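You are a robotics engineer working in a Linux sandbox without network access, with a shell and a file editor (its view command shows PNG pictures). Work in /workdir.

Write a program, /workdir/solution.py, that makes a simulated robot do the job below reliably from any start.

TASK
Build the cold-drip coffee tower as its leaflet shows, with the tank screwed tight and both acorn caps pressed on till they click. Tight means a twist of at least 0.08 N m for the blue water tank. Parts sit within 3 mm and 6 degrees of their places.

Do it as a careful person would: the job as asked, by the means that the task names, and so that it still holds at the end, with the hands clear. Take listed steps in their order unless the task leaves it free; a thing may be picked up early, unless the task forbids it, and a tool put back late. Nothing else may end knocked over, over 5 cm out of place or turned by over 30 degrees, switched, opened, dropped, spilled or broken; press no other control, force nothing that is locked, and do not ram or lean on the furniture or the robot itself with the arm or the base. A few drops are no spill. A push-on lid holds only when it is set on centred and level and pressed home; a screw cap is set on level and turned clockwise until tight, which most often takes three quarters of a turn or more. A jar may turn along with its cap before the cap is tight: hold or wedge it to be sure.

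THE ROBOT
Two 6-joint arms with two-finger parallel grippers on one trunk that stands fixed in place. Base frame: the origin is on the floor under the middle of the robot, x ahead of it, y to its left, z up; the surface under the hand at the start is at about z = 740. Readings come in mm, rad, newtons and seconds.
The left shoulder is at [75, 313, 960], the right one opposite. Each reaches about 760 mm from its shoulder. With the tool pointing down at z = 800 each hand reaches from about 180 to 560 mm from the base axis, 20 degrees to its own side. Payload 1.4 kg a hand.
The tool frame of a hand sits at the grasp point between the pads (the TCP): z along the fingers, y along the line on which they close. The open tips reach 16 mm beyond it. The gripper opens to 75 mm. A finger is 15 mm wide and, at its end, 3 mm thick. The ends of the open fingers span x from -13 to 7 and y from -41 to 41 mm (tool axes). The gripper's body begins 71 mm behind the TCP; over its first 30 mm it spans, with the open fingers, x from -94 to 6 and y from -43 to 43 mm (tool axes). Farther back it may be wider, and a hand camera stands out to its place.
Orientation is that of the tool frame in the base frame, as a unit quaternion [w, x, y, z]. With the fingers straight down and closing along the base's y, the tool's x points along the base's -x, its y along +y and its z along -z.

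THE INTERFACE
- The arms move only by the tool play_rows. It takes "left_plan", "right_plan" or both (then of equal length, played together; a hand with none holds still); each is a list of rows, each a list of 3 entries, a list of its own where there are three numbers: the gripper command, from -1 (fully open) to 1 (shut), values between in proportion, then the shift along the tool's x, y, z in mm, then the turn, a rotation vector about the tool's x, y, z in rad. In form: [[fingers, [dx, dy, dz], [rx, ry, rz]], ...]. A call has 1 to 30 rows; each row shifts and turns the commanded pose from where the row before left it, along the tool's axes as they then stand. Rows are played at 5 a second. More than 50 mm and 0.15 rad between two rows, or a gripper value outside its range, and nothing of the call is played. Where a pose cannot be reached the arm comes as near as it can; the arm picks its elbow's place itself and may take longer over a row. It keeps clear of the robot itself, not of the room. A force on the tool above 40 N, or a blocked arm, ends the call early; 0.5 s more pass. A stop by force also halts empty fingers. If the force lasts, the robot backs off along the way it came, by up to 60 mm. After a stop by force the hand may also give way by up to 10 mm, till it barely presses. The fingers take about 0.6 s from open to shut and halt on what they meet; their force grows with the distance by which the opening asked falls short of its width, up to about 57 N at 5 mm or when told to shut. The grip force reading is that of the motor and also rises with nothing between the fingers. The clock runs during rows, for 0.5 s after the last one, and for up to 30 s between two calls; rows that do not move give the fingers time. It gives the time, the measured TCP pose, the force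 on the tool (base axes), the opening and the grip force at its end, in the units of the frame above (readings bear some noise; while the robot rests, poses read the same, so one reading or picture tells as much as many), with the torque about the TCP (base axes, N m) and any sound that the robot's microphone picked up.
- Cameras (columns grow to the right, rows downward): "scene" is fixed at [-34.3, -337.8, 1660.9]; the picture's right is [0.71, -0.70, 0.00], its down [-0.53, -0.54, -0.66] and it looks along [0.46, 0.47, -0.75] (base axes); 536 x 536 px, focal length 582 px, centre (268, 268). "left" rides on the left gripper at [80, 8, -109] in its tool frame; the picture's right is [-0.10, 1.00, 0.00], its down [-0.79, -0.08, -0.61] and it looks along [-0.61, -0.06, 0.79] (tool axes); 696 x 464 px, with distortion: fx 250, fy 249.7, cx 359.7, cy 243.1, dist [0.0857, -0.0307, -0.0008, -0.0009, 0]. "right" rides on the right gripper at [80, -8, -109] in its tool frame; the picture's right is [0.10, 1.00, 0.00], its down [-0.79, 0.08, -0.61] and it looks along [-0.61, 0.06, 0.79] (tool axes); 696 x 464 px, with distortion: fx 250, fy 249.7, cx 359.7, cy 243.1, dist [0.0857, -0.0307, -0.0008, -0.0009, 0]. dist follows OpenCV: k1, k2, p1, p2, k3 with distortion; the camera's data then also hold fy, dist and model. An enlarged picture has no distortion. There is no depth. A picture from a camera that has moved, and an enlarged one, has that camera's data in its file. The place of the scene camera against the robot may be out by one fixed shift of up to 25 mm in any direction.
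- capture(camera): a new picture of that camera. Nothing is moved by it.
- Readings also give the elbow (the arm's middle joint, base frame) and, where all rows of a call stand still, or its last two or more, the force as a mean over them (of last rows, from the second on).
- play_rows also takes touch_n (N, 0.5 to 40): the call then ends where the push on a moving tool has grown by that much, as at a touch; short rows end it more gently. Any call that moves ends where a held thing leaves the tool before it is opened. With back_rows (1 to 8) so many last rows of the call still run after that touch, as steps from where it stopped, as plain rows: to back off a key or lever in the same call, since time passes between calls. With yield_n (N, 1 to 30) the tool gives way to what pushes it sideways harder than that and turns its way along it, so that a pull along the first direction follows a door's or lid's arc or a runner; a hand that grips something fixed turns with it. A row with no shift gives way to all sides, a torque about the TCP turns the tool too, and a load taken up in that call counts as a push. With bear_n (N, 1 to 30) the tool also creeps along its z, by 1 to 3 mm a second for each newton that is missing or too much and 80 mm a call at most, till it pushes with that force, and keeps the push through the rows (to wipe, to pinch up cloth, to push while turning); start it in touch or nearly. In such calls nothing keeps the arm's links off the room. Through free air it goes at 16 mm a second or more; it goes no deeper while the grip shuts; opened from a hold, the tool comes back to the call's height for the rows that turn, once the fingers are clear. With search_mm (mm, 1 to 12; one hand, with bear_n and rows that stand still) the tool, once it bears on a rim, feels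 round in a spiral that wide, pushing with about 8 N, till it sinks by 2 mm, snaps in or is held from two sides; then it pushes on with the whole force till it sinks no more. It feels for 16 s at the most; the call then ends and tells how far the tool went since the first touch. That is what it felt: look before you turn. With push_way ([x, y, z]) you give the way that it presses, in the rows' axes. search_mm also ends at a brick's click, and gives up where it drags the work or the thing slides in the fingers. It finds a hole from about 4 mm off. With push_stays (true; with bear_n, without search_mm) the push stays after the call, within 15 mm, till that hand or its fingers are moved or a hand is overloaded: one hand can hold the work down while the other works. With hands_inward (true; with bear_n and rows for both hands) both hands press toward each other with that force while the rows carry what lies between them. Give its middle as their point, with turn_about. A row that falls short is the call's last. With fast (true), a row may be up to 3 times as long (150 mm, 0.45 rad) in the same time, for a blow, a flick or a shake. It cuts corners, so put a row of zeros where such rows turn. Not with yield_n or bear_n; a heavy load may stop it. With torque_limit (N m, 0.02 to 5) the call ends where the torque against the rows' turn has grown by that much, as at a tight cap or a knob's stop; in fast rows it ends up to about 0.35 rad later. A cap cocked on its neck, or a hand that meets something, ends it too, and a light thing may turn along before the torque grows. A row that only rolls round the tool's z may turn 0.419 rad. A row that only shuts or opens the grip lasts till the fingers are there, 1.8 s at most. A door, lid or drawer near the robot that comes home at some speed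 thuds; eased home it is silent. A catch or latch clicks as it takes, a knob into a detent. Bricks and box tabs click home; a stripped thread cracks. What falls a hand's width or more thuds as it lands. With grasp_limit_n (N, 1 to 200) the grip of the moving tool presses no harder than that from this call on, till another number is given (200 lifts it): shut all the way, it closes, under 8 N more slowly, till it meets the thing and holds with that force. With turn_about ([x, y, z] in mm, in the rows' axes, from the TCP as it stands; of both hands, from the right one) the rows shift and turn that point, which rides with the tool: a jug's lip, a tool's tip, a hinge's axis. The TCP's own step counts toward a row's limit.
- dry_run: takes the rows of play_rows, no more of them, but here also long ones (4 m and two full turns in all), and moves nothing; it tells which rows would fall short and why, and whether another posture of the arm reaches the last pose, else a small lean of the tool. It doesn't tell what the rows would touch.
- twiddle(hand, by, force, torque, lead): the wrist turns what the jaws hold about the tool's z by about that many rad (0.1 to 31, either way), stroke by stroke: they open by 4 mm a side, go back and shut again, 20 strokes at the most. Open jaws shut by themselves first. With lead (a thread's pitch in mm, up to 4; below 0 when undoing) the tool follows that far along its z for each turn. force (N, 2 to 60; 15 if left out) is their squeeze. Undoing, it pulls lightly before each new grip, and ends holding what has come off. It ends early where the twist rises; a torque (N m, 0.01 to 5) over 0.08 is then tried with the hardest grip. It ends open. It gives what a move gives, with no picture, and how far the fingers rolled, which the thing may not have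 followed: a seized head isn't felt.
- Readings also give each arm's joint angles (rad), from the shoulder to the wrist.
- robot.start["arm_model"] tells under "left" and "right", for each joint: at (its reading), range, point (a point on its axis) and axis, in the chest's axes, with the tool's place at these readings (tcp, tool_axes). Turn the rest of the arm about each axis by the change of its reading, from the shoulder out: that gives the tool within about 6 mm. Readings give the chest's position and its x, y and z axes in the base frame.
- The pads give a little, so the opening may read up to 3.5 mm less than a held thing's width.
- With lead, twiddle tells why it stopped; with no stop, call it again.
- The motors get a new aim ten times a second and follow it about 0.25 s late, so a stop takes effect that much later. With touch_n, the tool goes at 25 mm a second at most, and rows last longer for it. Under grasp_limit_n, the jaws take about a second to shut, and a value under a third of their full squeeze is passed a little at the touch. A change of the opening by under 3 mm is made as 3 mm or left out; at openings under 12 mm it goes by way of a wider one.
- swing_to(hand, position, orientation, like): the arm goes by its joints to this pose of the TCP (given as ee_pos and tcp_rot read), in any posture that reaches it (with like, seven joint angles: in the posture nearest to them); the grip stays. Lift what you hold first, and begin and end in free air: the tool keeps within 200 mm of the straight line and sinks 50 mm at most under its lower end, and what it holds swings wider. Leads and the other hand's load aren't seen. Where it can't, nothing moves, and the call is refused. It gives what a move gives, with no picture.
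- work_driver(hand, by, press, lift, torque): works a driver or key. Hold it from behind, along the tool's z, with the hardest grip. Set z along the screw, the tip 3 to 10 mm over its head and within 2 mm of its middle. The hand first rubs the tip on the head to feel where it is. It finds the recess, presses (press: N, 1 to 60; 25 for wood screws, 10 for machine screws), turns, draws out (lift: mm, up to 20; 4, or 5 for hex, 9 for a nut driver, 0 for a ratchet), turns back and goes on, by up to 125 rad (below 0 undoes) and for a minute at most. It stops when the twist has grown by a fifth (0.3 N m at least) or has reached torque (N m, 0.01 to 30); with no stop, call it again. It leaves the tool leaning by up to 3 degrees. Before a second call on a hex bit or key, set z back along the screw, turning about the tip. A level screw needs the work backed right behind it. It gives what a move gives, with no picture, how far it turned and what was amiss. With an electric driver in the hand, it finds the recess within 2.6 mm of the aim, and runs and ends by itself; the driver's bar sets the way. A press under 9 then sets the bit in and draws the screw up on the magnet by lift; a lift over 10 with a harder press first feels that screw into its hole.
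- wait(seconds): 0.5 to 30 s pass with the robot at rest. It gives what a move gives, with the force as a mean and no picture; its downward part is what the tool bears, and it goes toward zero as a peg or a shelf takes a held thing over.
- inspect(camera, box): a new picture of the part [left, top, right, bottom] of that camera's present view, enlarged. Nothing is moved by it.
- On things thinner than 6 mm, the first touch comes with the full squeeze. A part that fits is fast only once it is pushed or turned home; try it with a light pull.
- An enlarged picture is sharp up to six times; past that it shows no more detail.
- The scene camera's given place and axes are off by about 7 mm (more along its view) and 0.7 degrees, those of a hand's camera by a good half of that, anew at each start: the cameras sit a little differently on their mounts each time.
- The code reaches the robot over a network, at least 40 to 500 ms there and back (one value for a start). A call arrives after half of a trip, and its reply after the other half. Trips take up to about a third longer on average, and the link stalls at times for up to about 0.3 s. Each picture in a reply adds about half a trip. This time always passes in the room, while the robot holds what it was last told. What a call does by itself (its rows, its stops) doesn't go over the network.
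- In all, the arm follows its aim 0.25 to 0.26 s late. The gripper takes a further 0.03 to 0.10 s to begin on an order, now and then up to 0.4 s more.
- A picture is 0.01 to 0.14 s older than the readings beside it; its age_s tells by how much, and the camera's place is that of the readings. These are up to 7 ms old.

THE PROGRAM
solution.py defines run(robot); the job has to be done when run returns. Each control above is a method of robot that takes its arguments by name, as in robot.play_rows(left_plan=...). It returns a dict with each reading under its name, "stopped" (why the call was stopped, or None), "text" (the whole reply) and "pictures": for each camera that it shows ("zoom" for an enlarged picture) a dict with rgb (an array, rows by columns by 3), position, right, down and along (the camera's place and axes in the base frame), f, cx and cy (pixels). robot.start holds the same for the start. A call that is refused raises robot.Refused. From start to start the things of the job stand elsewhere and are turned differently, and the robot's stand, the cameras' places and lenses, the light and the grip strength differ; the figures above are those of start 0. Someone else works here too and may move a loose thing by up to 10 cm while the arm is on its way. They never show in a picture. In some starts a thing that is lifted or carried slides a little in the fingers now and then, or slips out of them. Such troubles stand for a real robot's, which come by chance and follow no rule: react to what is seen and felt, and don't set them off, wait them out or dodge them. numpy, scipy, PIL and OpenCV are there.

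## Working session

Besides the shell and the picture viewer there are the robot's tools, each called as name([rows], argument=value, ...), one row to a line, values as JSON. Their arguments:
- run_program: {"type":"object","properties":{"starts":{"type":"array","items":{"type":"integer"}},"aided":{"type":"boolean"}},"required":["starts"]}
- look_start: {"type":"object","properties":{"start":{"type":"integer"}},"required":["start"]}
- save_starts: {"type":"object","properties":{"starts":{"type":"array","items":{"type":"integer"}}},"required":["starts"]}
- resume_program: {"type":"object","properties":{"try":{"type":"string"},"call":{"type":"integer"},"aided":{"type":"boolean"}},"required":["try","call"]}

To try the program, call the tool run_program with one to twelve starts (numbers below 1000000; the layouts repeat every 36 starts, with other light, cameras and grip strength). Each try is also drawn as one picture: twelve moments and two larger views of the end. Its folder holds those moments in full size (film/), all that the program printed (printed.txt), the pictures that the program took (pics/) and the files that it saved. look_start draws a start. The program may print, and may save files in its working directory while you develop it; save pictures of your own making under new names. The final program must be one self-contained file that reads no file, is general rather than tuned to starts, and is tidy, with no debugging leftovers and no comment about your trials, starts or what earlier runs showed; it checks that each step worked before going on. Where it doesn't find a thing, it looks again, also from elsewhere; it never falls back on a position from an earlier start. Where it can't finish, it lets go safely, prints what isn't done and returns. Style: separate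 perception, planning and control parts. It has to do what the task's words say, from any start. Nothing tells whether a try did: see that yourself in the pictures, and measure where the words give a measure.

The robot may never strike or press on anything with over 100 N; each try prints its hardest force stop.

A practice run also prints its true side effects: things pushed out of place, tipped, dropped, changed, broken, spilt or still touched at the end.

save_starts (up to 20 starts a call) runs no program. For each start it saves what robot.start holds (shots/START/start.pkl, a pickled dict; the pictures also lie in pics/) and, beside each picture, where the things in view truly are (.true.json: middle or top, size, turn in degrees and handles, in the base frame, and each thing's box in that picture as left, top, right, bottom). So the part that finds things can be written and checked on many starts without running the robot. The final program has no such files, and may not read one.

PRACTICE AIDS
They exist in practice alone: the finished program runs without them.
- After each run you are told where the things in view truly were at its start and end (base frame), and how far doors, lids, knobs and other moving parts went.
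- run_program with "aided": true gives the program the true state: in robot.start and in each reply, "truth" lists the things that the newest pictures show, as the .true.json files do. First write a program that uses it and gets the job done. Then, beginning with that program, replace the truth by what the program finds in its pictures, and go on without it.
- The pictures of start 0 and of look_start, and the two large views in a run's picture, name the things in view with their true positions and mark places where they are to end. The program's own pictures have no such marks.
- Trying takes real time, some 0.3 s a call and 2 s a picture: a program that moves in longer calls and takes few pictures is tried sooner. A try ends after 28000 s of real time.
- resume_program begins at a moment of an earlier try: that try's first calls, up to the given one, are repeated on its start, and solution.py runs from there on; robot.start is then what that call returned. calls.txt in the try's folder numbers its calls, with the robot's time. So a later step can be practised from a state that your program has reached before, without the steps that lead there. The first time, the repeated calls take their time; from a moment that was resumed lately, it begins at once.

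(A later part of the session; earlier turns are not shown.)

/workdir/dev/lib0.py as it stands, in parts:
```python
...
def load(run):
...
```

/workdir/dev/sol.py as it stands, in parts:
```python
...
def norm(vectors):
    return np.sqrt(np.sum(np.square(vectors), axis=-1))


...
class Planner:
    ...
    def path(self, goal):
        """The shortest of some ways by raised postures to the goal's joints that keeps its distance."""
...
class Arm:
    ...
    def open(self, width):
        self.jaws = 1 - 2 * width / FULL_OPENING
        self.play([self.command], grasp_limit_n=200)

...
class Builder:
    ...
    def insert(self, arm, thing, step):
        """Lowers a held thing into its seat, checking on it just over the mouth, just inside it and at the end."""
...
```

run_program(starts=[72,73,74,77,80,81,84,85,89,90], aided=true)

```text
start 72: the program ran to its end; ended at 2070 s after 1437 calls; force stops 0; side effects: none; picture: runs/098_start72/film.png
truly, at the start (base frame, mm): tower base middle [523.0, 222.0, 753.0], turned -66.0 degrees; cork pad middle [420.0, 593.0, 756.0], turned -96.0 degrees; small carafe middle [368.0, 492.0, 770.0], turned -67.0 degrees; carafe funnel middle [342.0, 392.0, 750.0], turned -96.0 degrees; two-pin post middle [631.0, 4.0, 809.0], turned -111.0 degrees; two-pin post middle [609.0, -52.0, 809.0], turned -111.0 degrees; round-hole shelf middle [485.0, 425.0, 757.0], turned -89.0 degrees; brass collar middle [362.0, 315.0, 747.0], turned -90.0 degrees; amber brew cup middle [352.0, 217.0, 770.0], turned -115.0 degrees; stemmed filter middle [356.0, 146.0, 765.0], turned -86.0 degrees; drip dish middle [349.0, 64.0, 747.0], turned -58.0 degrees; socket post middle [587.0, -108.0, 798.0], turned -111.0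 degrees; socket post middle [565.0, -164.0, 798.0], turned -111.0 degrees; square-hole shelf middle [578.0, 427.0, 757.0], turned -89.0 degrees; drip valve middle [459.0, 64.0, 772.0], turned -81.0 degrees; tank lid middle [383.0, -138.0, 752.0], turned -125.0 degrees
truly, at the end (base frame, mm): tower base middle [523.0, 222.0, 753.0], turned -66.0 degrees; cork pad middle [523.0, 221.0, 754.0], turned -138.0 degrees; small carafe middle [522.0, 222.0, 789.0], turned -109.0 degrees; carafe funnel middle [521.0, 221.0, 821.0], turned -138.0 degrees; two-pin post middle [496.0, 280.0, 813.0], turned -89.0 degrees; two-pin post middle [548.0, 163.0, 813.0], turned -93.0 degrees; round-hole shelf middle [522.0, 221.0, 855.0], turned -66.0 degrees; brass collar middle [522.0, 221.0, 860.0], turned -100.0 degrees; amber brew cup middle [521.0, 221.0, 874.0], turned -111.0 degrees; stemmed filter middle [522.0, 221.0, 873.0], turned -70.0 degrees; drip dish middle [521.0, 221.0, 905.0], turned -31.0 degrees; socket post middle [496.0, 281.0, 912.0], turned -54.0 degrees; socket post middle [548.0, 163.0, 912.0], turned -99.0 degrees; square-hole shelf middle [523.0, 222.0, 951.0], turned 114.0 degrees; drip valve middle [523.0, 222.0, 948.0], turned -67.0 degrees; tank lid middle [523.0, 223.0, 1029.0], turned -72.0 degrees
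Trying again: the square-hole shelf isn't where it should be.
The tower is built.

start 73: the program ran to its end; ended at 1848 s after 1256 calls; force stops 0; side effects: none; picture: runs/098_start73/film.png
truly, at the start (base frame, mm): tower base middle [503.0, 230.0, 753.0], turned -105.0 degrees; cork pad middle [362.0, 632.0, 756.0], turned -111.0 degrees; small carafe middle [327.0, 485.0, 770.0], turned -96.0 degrees; carafe funnel middle [343.0, 410.0, 750.0], turned -106.0 degrees; two-pin post middle [606.0, 33.0, 809.0], turned -88.0 degrees; two-pin post middle [608.0, -27.0, 809.0], turned -88.0 degrees; round-hole shelf middle [478.0, 450.0, 757.0], turned -89.0 degrees; brass collar middle [342.0, 318.0, 747.0], turned -107.0 degrees; amber brew cup middle [362.0, 221.0, 770.0], turned -79.0 degrees; stemmed filter middle [321.0, 148.0, 765.0], turned -82.0 degrees; drip dish middle [364.0, 64.0, 747.0], turned -84.0 degrees; socket post middle [609.0, -87.0, 798.0], turned -88.0 degrees; socket post middle [611.0, -147.0, 798.0], turned -88.0 degrees; square-hole shelf middle [571.0, 452.0, 757.0], turned -89.0 degrees; drip valve middle [498.0, 6.0, 772.0], turned -106.0 degrees; tank lid middle [350.0, -197.0, 752.0], turned -66.0 degrees
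truly, at the end (base frame, mm): tower base middle [503.0, 230.0, 753.0], turned -105.0 degrees; cork pad middle [503.0, 230.0, 754.0], turned -179.0 degrees; small carafe middle [504.0, 229.0, 789.0], turned -141.0 degrees; carafe funnel middle [504.0, 229.0, 821.0], turned -139.0 degrees; two-pin post middle [520.0, 292.0, 813.0], turned -60.0 degrees; two-pin post middle [486.0, 169.0, 813.0], turned -81.0 degrees; round-hole shelf middle [503.0, 230.0, 855.0], turned 75.0 degrees; brass collar middle [503.0, 230.0, 860.0], turned -116.0 degrees; amber brew cup middle [503.0, 231.0, 874.0], turned -76.0 degrees; stemmed filter middle [504.0, 231.0, 873.0], turned -56.0 degrees; drip dish middle [504.0, 231.0, 905.0], turned -56.0 degrees; socket post middle [521.0, 292.0, 912.0], turned -46.0 degrees; socket post middle [486.0, 169.0, 912.0], turned -51.0 degrees; square-hole shelf middle [503.0, 231.0, 951.0], turned -106.0 degrees; drip valve middle [503.0, 231.0, 948.0], turned -105.0 degrees; tank lid middle [503.0, 231.0, 1029.0], turned -16.0 degrees
The tower is built.

start 74: the program ran to its end; ended at 1834 s after 1255 calls; force stops 0; side effects: none; picture: runs/098_start74/film.png
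truly, at the start (base frame, mm): tower base middle [538.0, 176.0, 753.0], turned -119.0 degrees; cork pad middle [409.0, 579.0, 756.0], turned -118.0 degrees; small carafe middle [395.0, 490.0, 770.0], turned -115.0 degrees; carafe funnel middle [356.0, 390.0, 750.0], turned -74.0 degrees; two-pin post middle [646.0, 20.0, 809.0], turned -93.0 degrees; two-pin post middle [642.0, -40.0, 809.0], turned -93.0 degrees; round-hole shelf middle [500.0, 432.0, 757.0], turned -84.0 degrees; brass collar middle [365.0, 309.0, 747.0], turned -86.0 degrees; amber brew cup middle [378.0, 223.0, 770.0], turned -78.0 degrees; stemmed filter middle [381.0, 151.0, 765.0], turned -115.0 degrees; drip dish middle [391.0, 44.0, 747.0], turned -66.0 degrees; socket post middle [639.0, -100.0, 798.0], turned -93.0 degrees; socket post middle [636.0, -160.0, 798.0], turned -93.0 degrees; square-hole shelf middle [593.0, 442.0, 757.0], turned -84.0 degrees; drip valve middle [494.0, 2.0, 772.0], turned -85.0 degrees; tank lid middle [335.0, -105.0, 752.0], turned -118.0 degrees
truly, at the end (base frame, mm): tower base middle [538.0, 176.0, 753.0], turned -119.0 degrees; cork pad middle [539.0, 176.0, 754.0], turned -165.0 degrees; small carafe middle [538.0, 176.0, 789.0], turned -150.0 degrees; carafe funnel middle [538.0, 176.0, 821.0], turned -96.0 degrees; two-pin post middle [570.0, 232.0, 813.0], turned -86.0 degrees; two-pin post middle [506.0, 121.0, 813.0], turned -71.0 degrees; round-hole shelf middle [538.0, 176.0, 855.0], turned 60.0 degrees; brass collar middle [538.0, 176.0, 860.0], turned -97.0 degrees; amber brew cup middle [539.0, 176.0, 874.0], turned -78.0 degrees; stemmed filter middle [539.0, 176.0, 873.0], turned -103.0 degrees; drip dish middle [539.0, 176.0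, 905.0], turned -42.0 degrees; socket post middle [570.0, 232.0, 912.0], turned -46.0 degrees; socket post middle [506.0, 121.0, 912.0], turned -58.0 degrees; square-hole shelf middle [538.0, 176.0, 951.0], turned -120.0 degrees; drip valve middle [538.0, 176.0, 948.0], turned -29.0 degrees; tank lid middle [538.0, 177.0, 1029.0], turned -69.0 degrees
The tower is built.

start 77: the program ran to its end; ended at 1771 s after 1366 calls; force stops 0; side effects: none; picture: runs/098_start77/film.png
truly, at the start (base frame, mm): tower base middle [552.0, 235.0, 753.0], turned -78.0 degrees; cork pad middle [356.0, 593.0, 756.0], turned -108.0 degrees; small carafe middle [394.0, 483.0, 770.0], turned -100.0 degrees; carafe funnel middle [449.0, 393.0, 750.0], turned -89.0 degrees; two-pin post middle [682.0, 43.0, 809.0], turned -85.0 degrees; two-pin post middle [687.0, -17.0, 809.0], turned -85.0 degrees; round-hole shelf middle [526.0, 449.0, 757.0], turned -86.0 degrees; brass collar middle [379.0, 313.0, 747.0], turned -118.0 degrees; amber brew cup middle [411.0, 201.0, 770.0], turned -98.0 degrees; stemmed filter middle [328.0, 148.0, 765.0], turned -55.0 degrees; drip dish middle [377.0, 66.0, 747.0], turned -85.0 degrees; socket post middle [692.0, -77.0, 798.0], turned -85.0 degrees; socket post middle [697.0, -137.0, 798.0], turned -85.0 degrees; square-hole shelf middle [618.0, 456.0, 757.0], turned -86.0 degrees; drip valve middle [471.0, 19.0, 772.0], turned -78.0 degrees; tank lid middle [498.0, -181.0, 752.0], turned -84.0 degrees
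truly, at the end (base frame, mm): tower base middle [552.0, 235.0, 753.0], turned -78.0 degrees; cork pad middle [551.0, 235.0, 754.0], turned -160.0 degrees; small carafe middle [551.0, 234.0, 789.0], turned -131.0 degrees; carafe funnel middle [551.0, 234.0, 821.0], turned -108.0 degrees; two-pin post middle [539.0, 298.0, 813.0], turned -66.0 degrees; two-pin post middle [564.0, 173.0, 813.0], turned -89.0 degrees; round-hole shelf middle [552.0, 235.0, 855.0], turned -79.0 degrees; brass collar middle [552.0, 235.0, 860.0], turned -124.0 degrees; amber brew cup middle [552.0, 234.0, 874.0], turned -93.0 degrees; stemmed filter middle [553.0, 235.0, 873.0], turned -26.0 degrees; drip dish middle [553.0, 234.0, 905.0], turned -56.0 degrees; socket post middle [539.0, 298.0, 912.0], turned -54.0 degrees; socket post middle [564.0, 173.0, 912.0], turned -72.0 degrees; square-hole shelf middle [552.0, 235.0, 951.0], turned -79.0 degrees; drip valve middle [552.0, 236.0, 948.0], turned -78.0 degrees; tank lid middle [552.0, 236.0, 1029.0], turned -42.0 degrees
Trying again: the square-hole shelf isn't where it should be.
The tower is built.

start 80: the program ran to its end; ended at 1964 s after 1363 calls; force stops 0; side effects: none; picture: runs/098_start80/film.png
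truly, at the start (base frame, mm): tower base middle [494.0, 203.0, 753.0], turned -108.0 degrees; cork pad middle [337.0, 610.0, 756.0], turned -89.0 degrees; small carafe middle [329.0, 480.0, 770.0], turned -82.0 degrees; carafe funnel middle [446.0, 365.0, 750.0], turned -111.0 degrees; two-pin post middle [601.0, 19.0, 809.0], turned -92.0 degrees; two-pin post middle [599.0, -41.0, 809.0], turned -92.0 degrees; round-hole shelf middle [489.0, 508.0, 757.0], turned -100.0 degrees; brass collar middle [365.0, 328.0, 747.0], turned -75.0 degrees; amber brew cup middle [355.0, 217.0, 770.0], turned -85.0 degrees; stemmed filter middle [358.0, 129.0, 765.0], turned -75.0 degrees; drip dish middle [356.0, 57.0, 747.0], turned -118.0 degrees; socket post middle [597.0, -101.0, 798.0], turned -92.0 degrees; socket post middle [594.0, -161.0, 798.0], turned -92.0 degrees; square-hole shelf middle [580.0, 492.0, 757.0], turned -100.0 degrees; drip valve middle [505.0, 52.0, 772.0], turned -111.0 degrees; tank lid middle [425.0, -206.0, 752.0], turned -122.0 degrees
truly, at the end (base frame, mm): tower base middle [494.0, 203.0, 753.0], turned -108.0 degrees; cork pad middle [494.0, 203.0, 754.0], turned -113.0 degrees; small carafe middle [494.0, 203.0, 789.0], turned -130.0 degrees; carafe funnel middle [494.0, 202.0, 821.0], turned -135.0 degrees; two-pin post middle [514.0, 264.0, 813.0], turned -57.0 degrees; two-pin post middle [474.0, 143.0, 813.0], turned -66.0 degrees; round-hole shelf middle [494.0, 203.0, 855.0], turned -108.0 degrees; brass collar middle [494.0, 204.0, 860.0], turned -98.0 degrees; amber brew cup middle [494.0, 203.0, 874.0], turned -84.0 degrees; stemmed filter middle [495.0, 203.0, 873.0], turned -63.0 degrees; drip dish middle [495.0, 204.0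, 905.0], turned -91.0 degrees; socket post middle [515.0, 264.0, 912.0], turned -35.0 degrees; socket post middle [474.0, 143.0, 912.0], turned -105.0 degrees; square-hole shelf middle [494.0, 204.0, 951.0], turned -109.0 degrees; drip valve middle [494.0, 204.0, 948.0], turned -107.0 degrees; tank lid middle [494.0, 204.0, 1029.0], turned -88.0 degrees
Trying again: the left arm stopped: stopped in row 7 (left hand): the held thing left the tool; the commanded 
The tower is built.

start 81: the program ran to its end; ended at 1530 s after 1202 calls; force stops 0; side effects: none; picture: runs/098_start81/film.png
truly, at the start (base frame, mm): tower base middle [489.0, 217.0, 753.0], turned -82.0 degrees; cork pad middle [384.0, 612.0, 756.0], turned -79.0 degrees; small carafe middle [400.0, 477.0, 770.0], turned -79.0 degrees; carafe funnel middle [483.0, 356.0, 750.0], turned -90.0 degrees; two-pin post middle [642.0, 77.0, 809.0], turned -93.0 degrees; two-pin post middle [639.0, 17.0, 809.0], turned -93.0 degrees; round-hole shelf middle [508.0, 489.0, 757.0], turned -102.0 degrees; brass collar middle [358.0, 303.0, 747.0], turned -87.0 degrees; amber brew cup middle [362.0, 217.0, 770.0], turned -83.0 degrees; stemmed filter middle [351.0, 151.0, 765.0], turned -80.0 degrees; drip dish middle [413.0, 49.0, 747.0], turned -119.0 degrees; socket post middle [636.0, -43.0, 798.0], turned -93.0 degrees; socket post middle [633.0, -103.0, 798.0], turned -93.0 degrees; square-hole shelf middle [599.0, 470.0, 757.0], turned -102.0 degrees; drip valve middle [493.0, 63.0, 772.0], turned -89.0 degrees; tank lid middle [512.0, -198.0, 752.0], turned -110.0 degrees
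truly, at the end (base frame, mm): tower base middle [489.0, 218.0, 753.0], turned -82.0 degrees; cork pad middle [488.0, 218.0, 754.0], turned -101.0 degrees; small carafe middle [487.0, 218.0, 789.0], turned -113.0 degrees; carafe funnel middle [488.0, 218.0, 821.0], turned -100.0 degrees; two-pin post middle [480.0, 281.0, 813.0], turned -84.0 degrees; two-pin post middle [497.0, 155.0, 813.0], turned -83.0 degrees; round-hole shelf middle [488.0, 218.0, 855.0], turned 98.0 degrees; brass collar middle [488.0, 218.0, 860.0], turned -97.0 degrees; amber brew cup middle [488.0, 219.0, 874.0], turned -69.0 degrees; stemmed filter middle [488.0, 219.0, 873.0], turned -54.0 degrees; drip dish middle [487.0, 219.0, 905.0], turned -94.0 degrees; socket post middle [480.0, 282.0, 912.0], turned -70.0 degrees; socket post middle [497.0, 155.0, 912.0], turned -46.0 degrees; square-hole shelf middle [488.0, 218.0, 951.0], turned 98.0 degrees; drip valve middle [488.0, 218.0, 948.0], turned -81.0 degrees; tank lid middle [489.0, 218.0, 1029.0], turned -71.0 degrees
The tower is built.

start 84: the program ran to its end; ended at 1755 s after 1418 calls; force stops 0; side effects: none; picture: runs/098_start84/film.png
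truly, at the start (base frame, mm): tower base middle [554.0, 170.0, 753.0], turned -77.0 degrees; cork pad middle [507.0, 628.0, 756.0], turned -85.0 degrees; small carafe middle [387.0, 476.0, 770.0], turned -88.0 degrees; carafe funnel middle [385.0, 405.0, 750.0], turned -94.0 degrees; two-pin post middle [671.0, 31.0, 809.0], turned -73.0 degrees; two-pin post middle [689.0, -27.0, 809.0], turned -73.0 degrees; round-hole shelf middle [500.0, 428.0, 757.0], turned -78.0 degrees; brass collar middle [382.0, 327.0, 747.0], turned -82.0 degrees; amber brew cup middle [343.0, 197.0, 770.0], turned -97.0 degrees; stemmed filter middle [408.0, 162.0, 765.0], turned -89.0 degrees; drip dish middle [382.0, 50.0, 747.0], turned -106.0 degrees; socket post middle [706.0, -84.0, 798.0], turned -73.0 degrees; socket post middle [723.0, -141.0, 798.0], turned -73.0 degrees; square-hole shelf middle [591.0, 447.0, 757.0], turned -78.0 degrees; drip valve middle [498.0, 0.0, 772.0], turned -97.0 degrees; tank lid middle [505.0, -196.0, 752.0], turned -109.0 degrees
truly, at the end (base frame, mm): tower base middle [554.0, 170.0, 753.0], turned -77.0 degrees; cork pad middle [553.0, 170.0, 754.0], turned 175.0 degrees; small carafe middle [554.0, 169.0, 789.0], turned -129.0 degrees; carafe funnel middle [554.0, 168.0, 821.0], turned -135.0 degrees; two-pin post middle [540.0, 232.0, 813.0], turned -65.0 degrees; two-pin post middle [568.0, 108.0, 813.0], turned -95.0 degrees; round-hole shelf middle [554.0, 170.0, 855.0], turned -77.0 degrees; brass collar middle [554.0, 169.0, 860.0], turned -110.0 degrees; amber brew cup middle [554.0, 169.0, 874.0], turned -100.0 degrees; stemmed filter middle [554.0, 168.0, 873.0], turned -102.0 degrees; drip dish middle [553.0, 168.0, 905.0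], turned -92.0 degrees; socket post middle [540.0, 233.0, 912.0], turned -44.0 degrees; socket post middle [568.0, 108.0, 912.0], turned -38.0 degrees; square-hole shelf middle [554.0, 170.0, 951.0], turned -77.0 degrees; drip valve middle [554.0, 170.0, 948.0], turned -77.0 degrees; tank lid middle [553.0, 171.0, 1029.0], turned -75.0 degrees
Trying again: the left arm stopped: stopped in row 8 (left hand): the held thing left the tool; the commanded 
Trying again: the filter isn't where it should be.
The tower is built.

start 85: the program ran to its end; ended at 2193 s after 1350 calls; force stops 0; side effects: none; picture: runs/098_start85/film.png
truly, at the start (base frame, mm): tower base middle [515.0, 208.0, 753.0], turned -127.0 degrees; cork pad middle [444.0, 622.0, 756.0], turned -126.0 degrees; small carafe middle [383.0, 512.0, 770.0], turned -107.0 degrees; carafe funnel middle [331.0, 383.0, 750.0], turned -109.0 degrees; two-pin post middle [690.0, 45.0, 809.0], turned -85.0 degrees; two-pin post middle [696.0, -15.0, 809.0], turned -85.0 degrees; round-hole shelf middle [500.0, 482.0, 757.0], turned -93.0 degrees; brass collar middle [354.0, 297.0, 747.0], turned -61.0 degrees; amber brew cup middle [336.0, 195.0, 770.0], turned -93.0 degrees; stemmed filter middle [375.0, 135.0, 765.0], turned -90.0 degrees; drip dish middle [356.0, 65.0, 747.0], turned -113.0 degrees; socket post middle [701.0, -74.0, 798.0], turned -85.0 degrees; socket post middle [707.0, -134.0, 798.0], turned -85.0 degrees; square-hole shelf middle [593.0, 476.0, 757.0], turned -93.0 degrees; drip valve middle [488.0, 2.0, 772.0], turned -89.0 degrees; tank lid middle [402.0, -197.0, 752.0], turned -101.0 degrees
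truly, at the end (base frame, mm): tower base middle [515.0, 208.0, 753.0], turned -127.0 degrees; cork pad middle [516.0, 208.0, 754.0], turned -143.0 degrees; small carafe middle [515.0, 207.0, 789.0], turned -150.0 degrees; carafe funnel middle [515.0, 206.0, 821.0], turned -139.0 degrees; two-pin post middle [554.0, 259.0, 813.0], turned -83.0 degrees; two-pin post middle [476.0, 157.0, 813.0], turned -102.0 degrees; round-hole shelf middle [515.0, 208.0, 855.0], turned -128.0 degrees; brass collar middle [516.0, 207.0, 860.0], turned -79.0 degrees; amber brew cup middle [516.0, 208.0, 874.0], turned -76.0 degrees; stemmed filter middle [517.0, 208.0, 873.0], turned -73.0 degrees; drip dish middle [516.0, 208.0, 905.0], turned -84.0 degrees; socket post middle [554.0, 259.0, 912.0], turned -55.0 degrees; socket post middle [476.0, 157.0, 912.0], turned -41.0 degrees; square-hole shelf middle [516.0, 208.0, 951.0], turned -128.0 degrees; drip valve middle [516.0, 208.0, 948.0], turned -35.0 degrees; tank lid middle [516.0, 208.0, 1029.0], turned -49.0 degrees
The tower is built.

start 89: the program ran to its end; ended at 2196 s after 1403 calls; force stops 0; side effects: none; picture: runs/098_start89/film.png
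truly, at the start (base frame, mm): tower base middle [552.0, 209.0, 753.0], turned -73.0 degrees; cork pad middle [428.0, 612.0, 756.0], turned -80.0 degrees; small carafe middle [421.0, 496.0, 770.0], turned -73.0 degrees; carafe funnel middle [453.0, 409.0, 750.0], turned -67.0 degrees; two-pin post middle [671.0, 154.0, 809.0], turned -84.0 degrees; two-pin post middle [677.0, 94.0, 809.0], turned -84.0 degrees; round-hole shelf middle [602.0, 418.0, 757.0], turned -73.0 degrees; brass collar middle [428.0, 320.0, 747.0], turned -86.0 degrees; amber brew cup middle [428.0, 209.0, 770.0], turned -87.0 degrees; stemmed filter middle [412.0, 119.0, 765.0], turned -94.0 degrees; drip dish middle [427.0, 38.0, 747.0], turned -83.0 degrees; socket post middle [683.0, 34.0, 798.0], turned -84.0 degrees; socket post middle [690.0, -26.0, 798.0], turned -84.0 degrees; square-hole shelf middle [691.0, 445.0, 757.0], turned -73.0 degrees; drip valve middle [546.0, 40.0, 772.0], turned -109.0 degrees; tank lid middle [506.0, -183.0, 752.0], turned -53.0 degrees
truly, at the end (base frame, mm): tower base middle [552.0, 209.0, 753.0], turned -73.0 degrees; cork pad middle [551.0, 208.0, 754.0], turned -105.0 degrees; small carafe middle [553.0, 208.0, 789.0], turned -110.0 degrees; carafe funnel middle [553.0, 208.0, 821.0], turned -92.0 degrees; two-pin post middle [534.0, 270.0, 813.0], turned -84.0 degrees; two-pin post middle [570.0, 148.0, 813.0], turned -88.0 degrees; round-hole shelf middle [552.0, 209.0, 855.0], turned -73.0 degrees; brass collar middle [552.0, 208.0, 860.0], turned -99.0 degrees; amber brew cup middle [552.0, 208.0, 874.0], turned -88.0 degrees; stemmed filter middle [552.0, 208.0, 873.0], turned -82.0 degrees; drip dish middle [552.0, 208.0, 905.0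], turned -59.0 degrees; socket post middle [534.0, 270.0, 912.0], turned -75.0 degrees; socket post middle [570.0, 147.0, 912.0], turned -62.0 degrees; square-hole shelf middle [552.0, 209.0, 951.0], turned -73.0 degrees; drip valve middle [552.0, 210.0, 948.0], turned -72.0 degrees; tank lid middle [552.0, 210.0, 1029.0], turned -20.0 degrees
Trying again: the square-hole shelf isn't where it should be.
Trying again: the acorn cap isn't where it should be.
The tower is built.

start 90: the program ran to its end; ended at 1422 s after 1059 calls; force stops 0; side effects: tower collar on the floor; tower cup on the floor; tower filter on the floor; tower dish on the floor; tower upper0 on the floor; tower cap0 on the floor; picture: runs/098_start90/film.png
truly, at the start (base frame, mm): tower base middle [563.0, 202.0, 753.0], turned -118.0 degrees; cork pad middle [372.0, 606.0, 756.0], turned -123.0 degrees; small carafe middle [345.0, 517.0, 770.0], turned -95.0 degrees; carafe funnel middle [365.0, 393.0, 750.0], turned -83.0 degrees; two-pin post middle [621.0, 12.0, 809.0], turned -86.0 degrees; two-pin post middle [625.0, -48.0, 809.0], turned -86.0 degrees; round-hole shelf middle [493.0, 477.0, 757.0], turned -77.0 degrees; brass collar middle [412.0, 312.0, 747.0], turned -100.0 degrees; amber brew cup middle [370.0, 220.0, 770.0], turned -97.0 degrees; stemmed filter middle [414.0, 136.0, 765.0], turned -88.0 degrees; drip dish middle [383.0, 56.0, 747.0], turned -94.0 degrees; socket post middle [629.0, -108.0, 798.0], turned -86.0 degrees; socket post middle [633.0, -168.0, 798.0], turned -86.0 degrees; square-hole shelf middle [584.0, 498.0, 757.0], turned -77.0 degrees; drip valve middle [507.0, -16.0, 772.0], turned -106.0 degrees; tank lid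 middle [460.0, -222.0, 752.0], turned -89.0 degrees
truly, at the end (base frame, mm): tower base middle [550.0, 212.0, 753.0], turned -121.0 degrees; cork pad middle [550.0, 212.0, 754.0], turned -160.0 degrees; small carafe middle [549.0, 212.0, 789.0], turned -149.0 degrees; carafe funnel middle [549.0, 213.0, 821.0], turned -116.0 degrees; two-pin post middle [583.0, 267.0, 813.0], turned -71.0 degrees; two-pin post middle [518.0, 156.0, 813.0], turned -87.0 degrees; round-hole shelf middle [551.0, 211.0, 855.0], turned -120.0 degrees; brass collar middle [314.0, 286.0, 28.0], turned 5.0 degrees; amber brew cup middle [1484.0, 454.0, 26.0], turned 5.0 degrees; stemmed filter middle [-448.0, 709.0, 11.0], turned 61.0 degrees; drip dish middle [27.0, 293.0, 7.0], turned 170.0 degrees; socket post middle [2985.0, -997.0, 9.0], turned -151.0 degrees; socket post middle [525.0, 400.0, 749.0], turned 132.0 degrees; square-hole shelf middle [721.0, -60.0, 745.0], turned -101.0 degrees; drip valve middle [923.0, -84.0, 753.0], turned 97.0 degrees; tank lid middle [460.0, -222.0, 752.0], turned -89.0 degrees
Trying again: the base isn't where it should be.
Trying again: not found: base.
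Stopped: the base isn't where it should be.
Not done: tank, lid.
```

```bash
cd /workdir; f() { sed -E 's/tower( [0-9]+)+ off/off/; s/ cpu[0-9.]+//; s/ +/ /g' | cut -c1-230; }; grep -m1 -B22 "^Trying" runs/098_start90/out.txt | f; for d in runs/098*; do echo "$d $(grep -c twists $d/out.txt) $(grep twists $d/out.txt | tail -1 | cut -c10-260)"; done
```

```text
 shut left 27.8 tilt 34 head -30 hand moved [ 0.3 0.1 0.1 -0. -0. -0.1]
 trace 6 [ 1.5 -0.2 1.8] rot [-0.1 -0.1 0.2]
 look 115 c835 t1046 valve sup 0.85 moved [ 0.2 0.5 -0. -0.1 -0.3 0.2] off seat [ 0.5 -0.3 0.1] tilt 0.4 yaw -0.0 hand 1.8 1.9
CHECKPOINT 15 call 835 t 1046.0 cpu 234 rss 230 06:53
STEP ('tank', 0)
 look 116 c838 t1056 tank sup 0.69 moved [-1.8 -0.5 0.2 0. 0. 0. ] hand 2.3
 trace 6 [ 0.6 -1.6 3.5] rot [-0.4 -0.2 -0. ]
 steer 3 True [-0.4 -0.9 0.4] rot [-0. 0. -0.1]
 shut left 54.6 tilt 50 head -48 hand moved [ 0.5 -0. 0.9 -0.1 0.1 0. ]
 trace 6 [-0.8 2.1 -4.2] rot [0.4 0.4 0.1]
 look 117 c844 t1064 tank sup 0.56 moved [-0.4 -2. 3.9 -0.4 -0.4 -0.2] hand 0.0
 look 118 c848 t1072 tank sup 0.48 moved [-1. -1.2 -0.9 0.3 0.1 -0.3] off seat [-2.8 -3.8 29.8] tilt 0.2 hand 1.3 2.2
 trace 6 [-0.3 -0.2 -0.7] rot [-0.1 0.3 -0.2]
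 lower 3 True -0.4,-0.3,5.3 -0.7,-0.2,1.9 0.1,-0.3,0.7 -0.0,0.6,-2.3 rot [0.1 0.5 0.1]
 look 119 c854 t1079 tank sup 0.48 moved [-0.5 0.2 -0.3 -0.1 0.2 0. ] off seat [-0.5 0.5 13. ] tilt 0.7 hand 1.5 2.2
 lower 4 True -0.5,0.5,7.8 -0.3,0.3,6.1 -0.2,-0.2,3.1 -0.4,0.0,0.6 0.6,-0.1,-1.1 rot [0. 0.6 0. ]
 look 120 c860 t1084 tank sup 0.50 moved [ 0.5 0.1 0.5 -0. -0.2 0. ] off seat [0. 0.2 4.6] tilt 0.4 hand 1.2 2.0
 look 121 c862 t1084 tank sup 0.51 moved [ 0.5 0.4 0.2 -0. 0.4 -0. ] off seat [0. 0.1 4.6] tilt 0.4 hand 1.2 2.0
 TEXT 864 stopped in row 4 (left hand): the held thing left the tool; the commanded pose is now the measured one ['heard: pop, pop, thud, thud, thud, thud', 'stopped in row 4 (left hand): the held thing left the tool; the commande
 twists c864 height 4.58 head -0..-14 None pop 
 off 0.4,0.5,-0.0 1.5,-0.4,-1.1
FAIL Setback('the left arm stopped: stopped in row 4 (left hand): the held thing left the tool; the commanded pose is now the measured one') [('build', 2044), ('put_in', 2016), ('fasten', 1935), ('screw_tight', 1912), ('stroke', 1
Trying again: the left arm stopped: stopped in row 4 (left hand): the held thing left the tool; the commanded pose is now the measured one.
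runs/098_start72 13  c1381 height 0.41 head 47..6 w-0.3 35/1 w-0.3 39/1 w-0.2 46/0 w0.2 55/0 w4.6 75/-4 True 
runs/098_start73 13  c1207 height 0.10 head 42..-1 w-0.1 7/-1 w-0.1 10/-1 w-0.1 13/-1 w0.0 17/-1 w4.3 36/-5 w9.5 True 
runs/098_start74 13  c1198 height 0.31 head 46..5 w0.2 32/0 w0.4 33/0 w0.5 30/-1 w0.6 44/-1 w3.4 51/-4 w9.0 True 
runs/098_start77 13  c1308 height 0.26 head 47..1 w-0.1 21/0 w0.1 12/0 w0.1 19/0 w0.3 14/0 w1.7 34/-2 w8.2 True 
runs/098_start80 13  c1309 height 0.23 head 47..2 w-0.2 15/0 w-0.2 17/0 w-0.2 29/0 w-0.0 29/0 w1.7 44/-2 w9.8 True 
runs/098_start81 13  c1153 height 0.21 head 45..2 w-0.3 12/0 w-0.2 13/0 w0.0 18/0 w0.1 18/0 w3.9 39/-4 w9.7 True 
runs/098_start84 13  c1362 height 0.13 head 46..-0 w-0.6 5/0 w-0.3 0/0 w-0.2 8/0 w-0.2 18/0 w1.0 26/-1 w8.9 True 
runs/098_start85 13  c1290 height -0.01 head 47..7 w-0.1 27/0 w-0.1 27/0 w-0.1 36/0 w-0.0 41/0 w5.4 60/-6 True 
runs/098_start89 13  c1348 height 0.26 head 46..-1 w-0.1 15/0 w-0.1 14/0 w0.2 29/0 w0.0 21/0 w0.3 25/0 w8.1 True 
runs/098_start90 1  c864 height 4.58 head -0..-14 None pop 
```

```bash
cd /workdir && cat > tmp/o.py <<'E'
import sys; sys.path.insert(0,'/workdir/dev')
import lib0,numpy as np
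np.set_printoptions(precision=2,suppress=True,linewidth=200)
L=lib0.load('/workdir/runs/'+sys.argv[1])
for n in range(int(sys.argv[2]),int(sys.argv[3])):
    e=L[n];r=e['r']
    if e['name']=='inspect': continue
    T={t['name']:t for t in r.get('truth') or []}
    print(n,e['tag']['where'][-5:-3],r['time_s'],r['left_ee_pos'],r['left_wrist_force'],r['left_moment'],r['left_width'],r['left_grip_force'],*[(T[k]['centre'],T[k]['yaw'],T[k]['tilt']) for k in ('drip valve','square-hole shelf') if k in T])
E
python3 tmp/o.py 098_start90 854 866 | sed 's/\.0\b//g'; python3 - <<'E'
import cv2,numpy as np
cv2.imwrite('/workdir/tmp/a.png',np.vstack([cv2.imread('/workdir/runs/098_start90/L/%03d.jpg'%n) for n in (119,121)]))
E
```

```text
855 ['insert', 'lower'] 1082 [557.1, 202.4, 1028.2] [3.1, -1.8, 2.3] [0, 0.08, 0.03] 54.6 30.5 ([564, 202, 948], -118, 0) ([564, 202, 951], -118, 0)
856 ['insert', 'lower'] 1082.7 [557.2, 201.8, 1025.2] [2.4, 0.1, 2.1] [-0.02, 0.08, 0.03] 54.6 30.7 ([564, 202, 948], -118, 0) ([564, 202, 951], -118, 0)
857 ['insert', 'lower'] 1083.5 [557.1, 202, 1022.7] [-0.3, -0.1, 0.8] [-0.02, 0.03, 0.02] 54.6 30.4 ([564, 202, 948], -118, 0) ([564, 202, 951], -118, 0)
858 ['insert', 'lower'] 1084.2 [557.9, 202, 1021] [0.6, -1.3, 1.1] [0.02, 0.04, 0.05] 54.6 30.8 ([564, 202, 948], -118, 1) ([564, 202, 951], -118, 1)
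863 ['stroke', 'bear'] 1089.7 [558.6, 201.2, 1019.9] [-2.3, -0.1, 1.7] [0.03, 0.07, 0.05] 54.6 31 ([566, 201, 948], -118, 0) ([566, 201, 951], -118, 0)
864 ['stroke', 'turn'] 1091.7 [548, 205.6, 993.9] [0.4, -1.1, -0.3] [-0.02, 0, 0] 13.4 0.1 ([923, -84, 753], 96, 67) ([721, -60, 745], -101, 0)
865 ['run', 'assemble'] 1093.2 [548, 205.3, 993.8] [0.1, -0.1, 0.2] [-0.02, 0.01, 0.02] 0 40.2 ([923, -84, 753], 97, 67) ([721, -60, 745], -101, 0)
```

View /workdir/tmp/a.png

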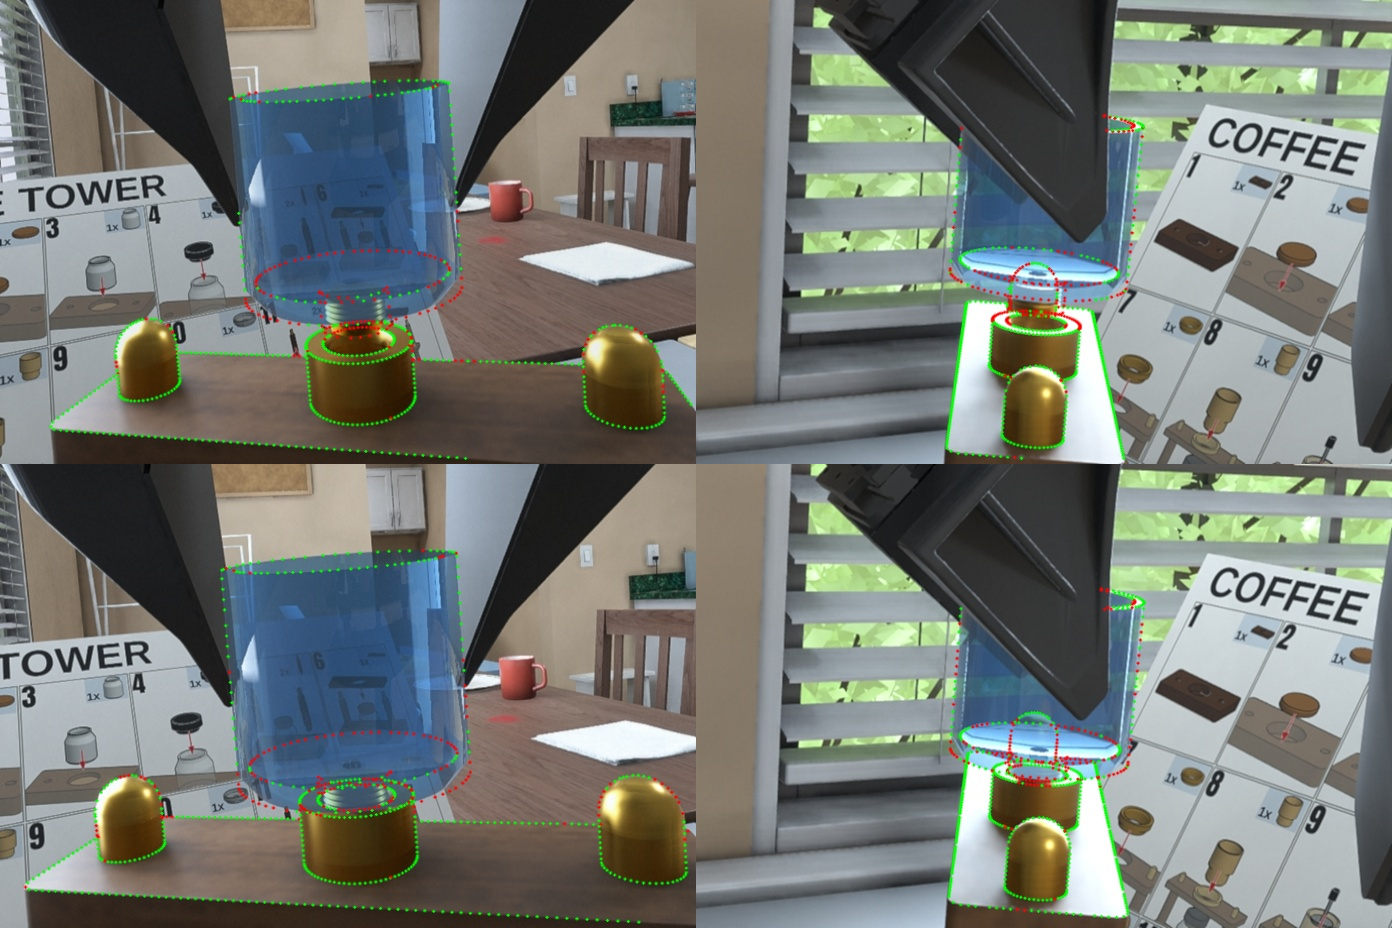

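```bash
cd /workdir && f() { sed -E 's/tower( [0-9]+)+ off/off/; s/ cpu[0-9.]+//; s/ +/ /g' | cut -c1-190; }; for s in 72 77 89 84 80; do echo "== $s"; grep -B5 -A3 -E "^Trying" runs/098_start$s/out.txt | grep -v -E "^(Trying|CHECK|--|STEP|   TEXT)" | sed -E 's/FAIL Setback.*one.\)/FAIL/; s/, [0-9]{4}\)//g' | f ; done
```

```text
== 72
 look 87 c616 t887 square- sup 0.85 moved [ 2. 1.2 0. 0. 0. -0.2] hand 1.0
 steer 5 True [-0.5 -0.6 -0.5] rot [-0.1 0.1 -0. ]
 shut left 47.6 tilt 20 head -49 hand moved [ 0.1 0.7 -0.2 -0.2 0.2 0. ]
FAIL Lost("the square-hole shelf isn't where it should be") [('build', ('put_in', ('fetch', ('pick', ('check_held', ('check_grip']
 look 88 c667 t973 square- sup 0.91 moved [ 2.6 2.2 -0.1 0. 0. -0.6] hand 1.1
 shut left 0.0 tilt 20 head 13 hand moved [-1.3 -0. -0.1 0. -0.2 -0. ]
== 77
 shut left 0.0 tilt 30 head 15 hand moved [ 0.6 0.5 1.4 -0. 0.2 0. ]
 steer 2 True [1.3 0.1 0. ] rot [-0. -0.1 -0.2]
 steer 5 False [5.4 1. 4.4] rot [ 0.2 -1.4 -0.1]
 look 87 c614 t759 square- sup 0.22 moved [15.4 -0.8 0. 0. 0. 9.5] hand 0.6
FAIL Lost("the square-hole shelf isn't where it should be") [('build', ('put_in', ('fetch', ('relay', ('draw', ('check_standing']
 look 88 c702 t900 square- sup 0.90 moved [ 0.5 -1. 0.2 0. 0. -0.2] hand 0.8
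 steer 15 False [1.4 0.6 0.8] rot [ 0. -0.7 0.2]
== 89
 shut left 0.0 tilt 45 head 12 hand moved [-1.4 -0.6 0.9 0. -0.3 0.3]
 steer 2 True [ 1.4 -0.1 -0.1] rot [ 0.1 -0.5 0.1]
 steer 5 False [3.3 0.8 0.8] rot [ 0.1 -1.1 -0.1]
 look 89 c605 t917 square- sup 0.26 moved [-2.4 3.2 -0.1 0. 0. -0.2] hand 0.7
FAIL Lost("the square-hole shelf isn't where it should be") [('build', ('put_in', ('fetch', ('relay', ('draw', ('check_standing']
 look 90 c693 t1077 square- sup 0.95 moved [ 3.8 -1.1 -0. 0. 0. -0.3] hand 1.2
 shut left 0.0 tilt 41 head 13 hand moved [-2.7 -1.2 1.7 -0. -0.5 0.1]
 look 98 c737 t1147 square- sup 0.89 moved [-0.2 0. -0. 0.1 0. 0.1] off seat [-0.3 -0.6 -0. ] tilt 0.1 hand 0.7 1.0
 look 99 c740 t1158 acorn c sup 0.23 moved [ 0.4 2.6 -0.1 0. 0. 0. ] hand 1.3
FAIL Lost("the acorn cap isn't where it should be") [('build', ('put_in', ('fetch', ('pick', ('check_standing']
 look 100 c788 t1239 acorn c sup 0.89 moved [ 0.7 -1.7 -0.3 0. 0. 0. ] hand 0.8
 steer 6 True [-0.9 -0.2 -0.9] rot [ 0.2 0. -0.2]
== 84
 look 20 c185 t232 two-pin sup 0.80 moved [ 1. -1.1 -0.1 0. 0. 0. ] hand 1.0
 steer 3 True [0.7 0.2 0.7] rot [-0.1 -0.3 0.2]
 shut left 16.9 tilt 55 head -13 hand moved [-0.3 0.9 0.6 0.1 0.3 0.2]
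FAIL [('build', ('put_in', ('fetch', ('pick', ('slide', ('trace', ('follow', ('play']
 look 21 c239 t311 two-pin sup 0.81 moved [ 0.5 -1.1 -0.1 0. 0. 0. ] hand 1.0
 steer 3 True [ 1.1 -0.5 -0.4] rot [-0.1 0.1 0. ]
 look 57 c446 t562 cup sup 0.78 moved [ 0.2 -1.3 0.1 0.1 0.1 0.2] off seat [ 0.3 -0.1 0.1] tilt 0.2 hand 0.5 1.4
 look 58 c449 t570 filter sup 0.06 moved [-3.7 -0.6 -0.2 0. 0. 0. ] hand 2.0
FAIL Lost("the filter isn't where it should be") [('build', ('put_in', ('fetch', ('pick', ('check_standing']
 look 59 c497 t639 filter sup 0.86 moved [ 0.1 -0.6 0.1 0. 0. 0. ] hand 0.4
 steer 1 True [ 0.6 -0.1 0.2] rot [-0.2 -0.1 0.2]
== 80
 look 69 c533 t717 dish sup 0.92 moved [ 0.8 -0.8 -0.1 0. 0. 0. ] hand 0.4
 steer 8 True [-0.8 0. -0.5] rot [0.2 0.1 0.1]
 shut left 50.8 tilt 14 head -36 hand moved [ 2.2 0.5 -0.4 0.1 0.4 -0.1]
FAIL [('build', ('put_in', ('fetch', ('pick', ('slide', ('trace', ('follow', ('play']
 look 70 c592 t812 dish sup 0.92 moved [ 0.8 -0.5 -0.1 0. 0. 0. ] hand 0.3
 steer 1 True [ 0.4 -1. -0.6] rot [0.1 0. 0.1]
```

```bash
cd /workdir && cat > dev/draws.py <<'E'
import sys,glob; sys.path.insert(0,'/workdir/dev')
import lib0,numpy as np
for run in sorted(g for p in sys.argv[1:] for g in glob.glob('/workdir/runs/%s*'%p)):
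    L=lib0.load(run);last=None;out=[]
    for n,e in enumerate(L):
        w=(e['tag'] or {}).get('where',[])
        if 'draw' in w and e['name']!='inspect':
            t=next((t for t in e['r'].get('truth') or [] if 'square' in t['name']),None)
            if t:
                s='%d,%d,%d/%d/%d'%(*t['centre'],t['yaw'],t['tilt'])
                if s!=last: out.append('%s%d:%s F%.0f'%(w[w.index('draw')+1],n,s,np.linalg.norm(e['r']['left_wrist_force'])))
                last=s
    if out: print(run.split('/')[-1],*out)
E
python3 dev/draws.py 051 053 098 | cut -c1-420
```

```text
051_start14 go606:629,476,757/-112/0 F1 steer613:631,476,757/-112/0 F3 slide617:547,511,757/-102/0 F3 slide618:546,512,757/-102/0 F2
051_start4 go687:639,479,757/-85/0 F1 steer693:640,479,757/-85/0 F2 steer694:642,480,757/-85/0 F6 slide698:535,470,757/-85/0 F4
053_start46 go650:622,523,757/-88/0 F2 steer656:623,523,757/-88/0 F2 steer657:624,524,757/-87/0 F6 steer659:624,524,757/-88/0 F3 slide660:528,522,757/-87/0 F4
053_start55 go782:610,472,757/-90/0 F2 steer789:611,472,757/-90/0 F4 steer790:612,472,757/-90/0 F5 slide792:518,470,757/-83/0 F4 slide793:517,470,757/-82/0 F2
098_start72 go665:573,431,757/-101/0 F3 slide677:484,432,757/-105/0 F3 slide678:483,432,757/-105/0 F2
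098_start77 go600:619,456,757/-86/0 F3 steer608:621,456,757/-86/0 F7 slide611:529,448,757/-74/0 F5 slide612:528,448,757/-74/0 F5
098_start89 go591:692,446,757/-73/0 F3 steer598:694,446,757/-73/0 F5 steer600:695,446,757/-73/0 F4 slide602:669,440,757/-71/0 F5 slide699:593,415,757/-72/0 F5
```

```bash
cd /workdir && cat dev/relook.py | head -40; python3 - <<'E'
import cv2,numpy as np,sys,pickle
sys.path.insert(0,'/workdir/dev');import lib0
ims=[]
for run,n in (('098_start90',118),('098_start73',117)):
    L=lib0.load('/workdir/runs/'+run)
    V=pickle.load(open('/workdir/runs/%s/L/%03d.views'%(run,n),'rb'))
    ims.append(cv2.resize(cv2.imread(L[V[0][0]]['r']['pictures']['zoom']['file'])[::-1,::-1],(696,464)))
cv2.imwrite('/workdir/tmp/a.png',np.hstack(ims))
E
grep -n -A42 "^class Lathe" src/20_shapes.py
```

```text
import sys,re,os,glob; sys.path.insert(0,'/workdir/dev')
exec(open('/workdir/dev/sol.py').read()); exec(open('/workdir/dev/harness.py').read())
def load_look(run,n):
    d='/workdir/runs/'+run;L=lib0.load(d);scene,hands,points,groups=undump(d+'/L/%03d.pkl'%n);views=[]
    for h,(c,f,_) in zip(hands,pickle.load(open(d+'/L/%03d.views'%n,'rb'))):
        p=L[c]['r']['pictures']['zoom'];views.append(View(dict(p,rgb=cv2.imread(p['file'])[...,::-1]),h))
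    return scene,hands,groups,views,L
if __name__=='__main__':
    scene,hands,groups,views,L=load_look(sys.argv[1],int(sys.argv[2]));ims=[]
    for v in views:
        im=np.ascontiguousarray(overlay(v,[o for o in (Outline(v,b,[]) for b in scene.things) if len(o.rows)>3])[::-1,::-1])
        for sh,f in scene.fixtures[3:6]:
            for p in apply(inverse(v.camera)@f,list(itertools.product(*zip(sh.low,sh.high)))):
                if p[2]>20: cv2.circle(im,tuple(int(a) for a in p[:2]/p[2]*v.focal+v.centre),2,(255,0,0),-1)
        ims.append(im[::-1,::-1])
    cv2.imwrite('/workdir/tmp/relook.png',np.hstack(ims))
28:class Lathe:
29-    """A solid of revolution about z; the profile lists (radius, height) counter-clockwise.
30-
31-    The rims are those corners of the profile that stand out when it is seen from above.
32-    """
33-    CELL = 0.25
34-
35-    def __init__(self, profile, rims=(), clear=False):
36-        self.profile, self.rims, self.clear = np.array(profile, float), rims, clear
37-        self.radius, self.height = self.profile.max(axis=0)
38-        self.low = np.array([-self.radius, -self.radius, 0])
39-        self.high = np.array([self.radius, self.radius, self.height])
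40-        spans = np.roll(self.profile, -1, axis=0) - self.profile
41-        self.normals = unit(np.c_[spans[:, 1], -spans[:, 0]])
42-        stations = [corner + share * span for corner, span in zip(self.profile, spans)
43-                    for share in np.arange(0, 1, 10 / norm(span))]
44-        self.skin = np.vstack([circle(radius, height, 10)[:, :3] for radius, height in stations if radius > 0])
45-        grid = np.stack(np.meshgrid(np.arange(0, self.radius + 1, self.CELL),
46-                                    np.arange(0, self.height + 1, self.CELL), indexing="ij"), axis=-1) + 1e-6
47-        self.table = np.full(grid.shape[:2], np.inf)
48-        inside = np.zeros(grid.shape[:2], bool)
49-        for corner, span in zip(self.profile, spans):
50-            offset = grid - corner
51-            if corner[0] > 0 or span[0] > 0:
52-                share = np.clip(offset @ span / (span @ span), 0, 1)
53-                self.table = np.minimum(self.table, norm(offset - share[..., None] * span))
54-            if span[1]:
55-                share = offset[..., 1] / span[1]
56-                inside ^= (share > 0) & (share < 1) & (offset[..., 0] < share * span[0])
57-        self.table[inside] *= -1
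58-
59-    def distance(self, points):
60-        radius, height = np.hypot(points[..., 0], points[..., 1]), points[..., 2]
61-        near_radius, near_height = np.minimum(radius, self.radius), np.clip(height, 0, self.height)
62-        inner = self.table[np.rint(near_radius / self.CELL).astype(int), np.rint(near_height / self.CELL).astype(int)]
63-        outer = np.hypot(radius - near_radius, height - near_height)
64-        return np.where(outer > 0, np.hypot(outer, inner), inner)
65-
66-    def top_edges(self, step):
67-        return np.vstack([circle(*self.profile[index], step) for index in self.rims])
68-
69-    def edges(self, eye, step):
70-        eye_radius, eye_angle = np.hypot(eye[0], eye[1]) + 1e-9, np.arctan2(eye[1], eye[0])
```

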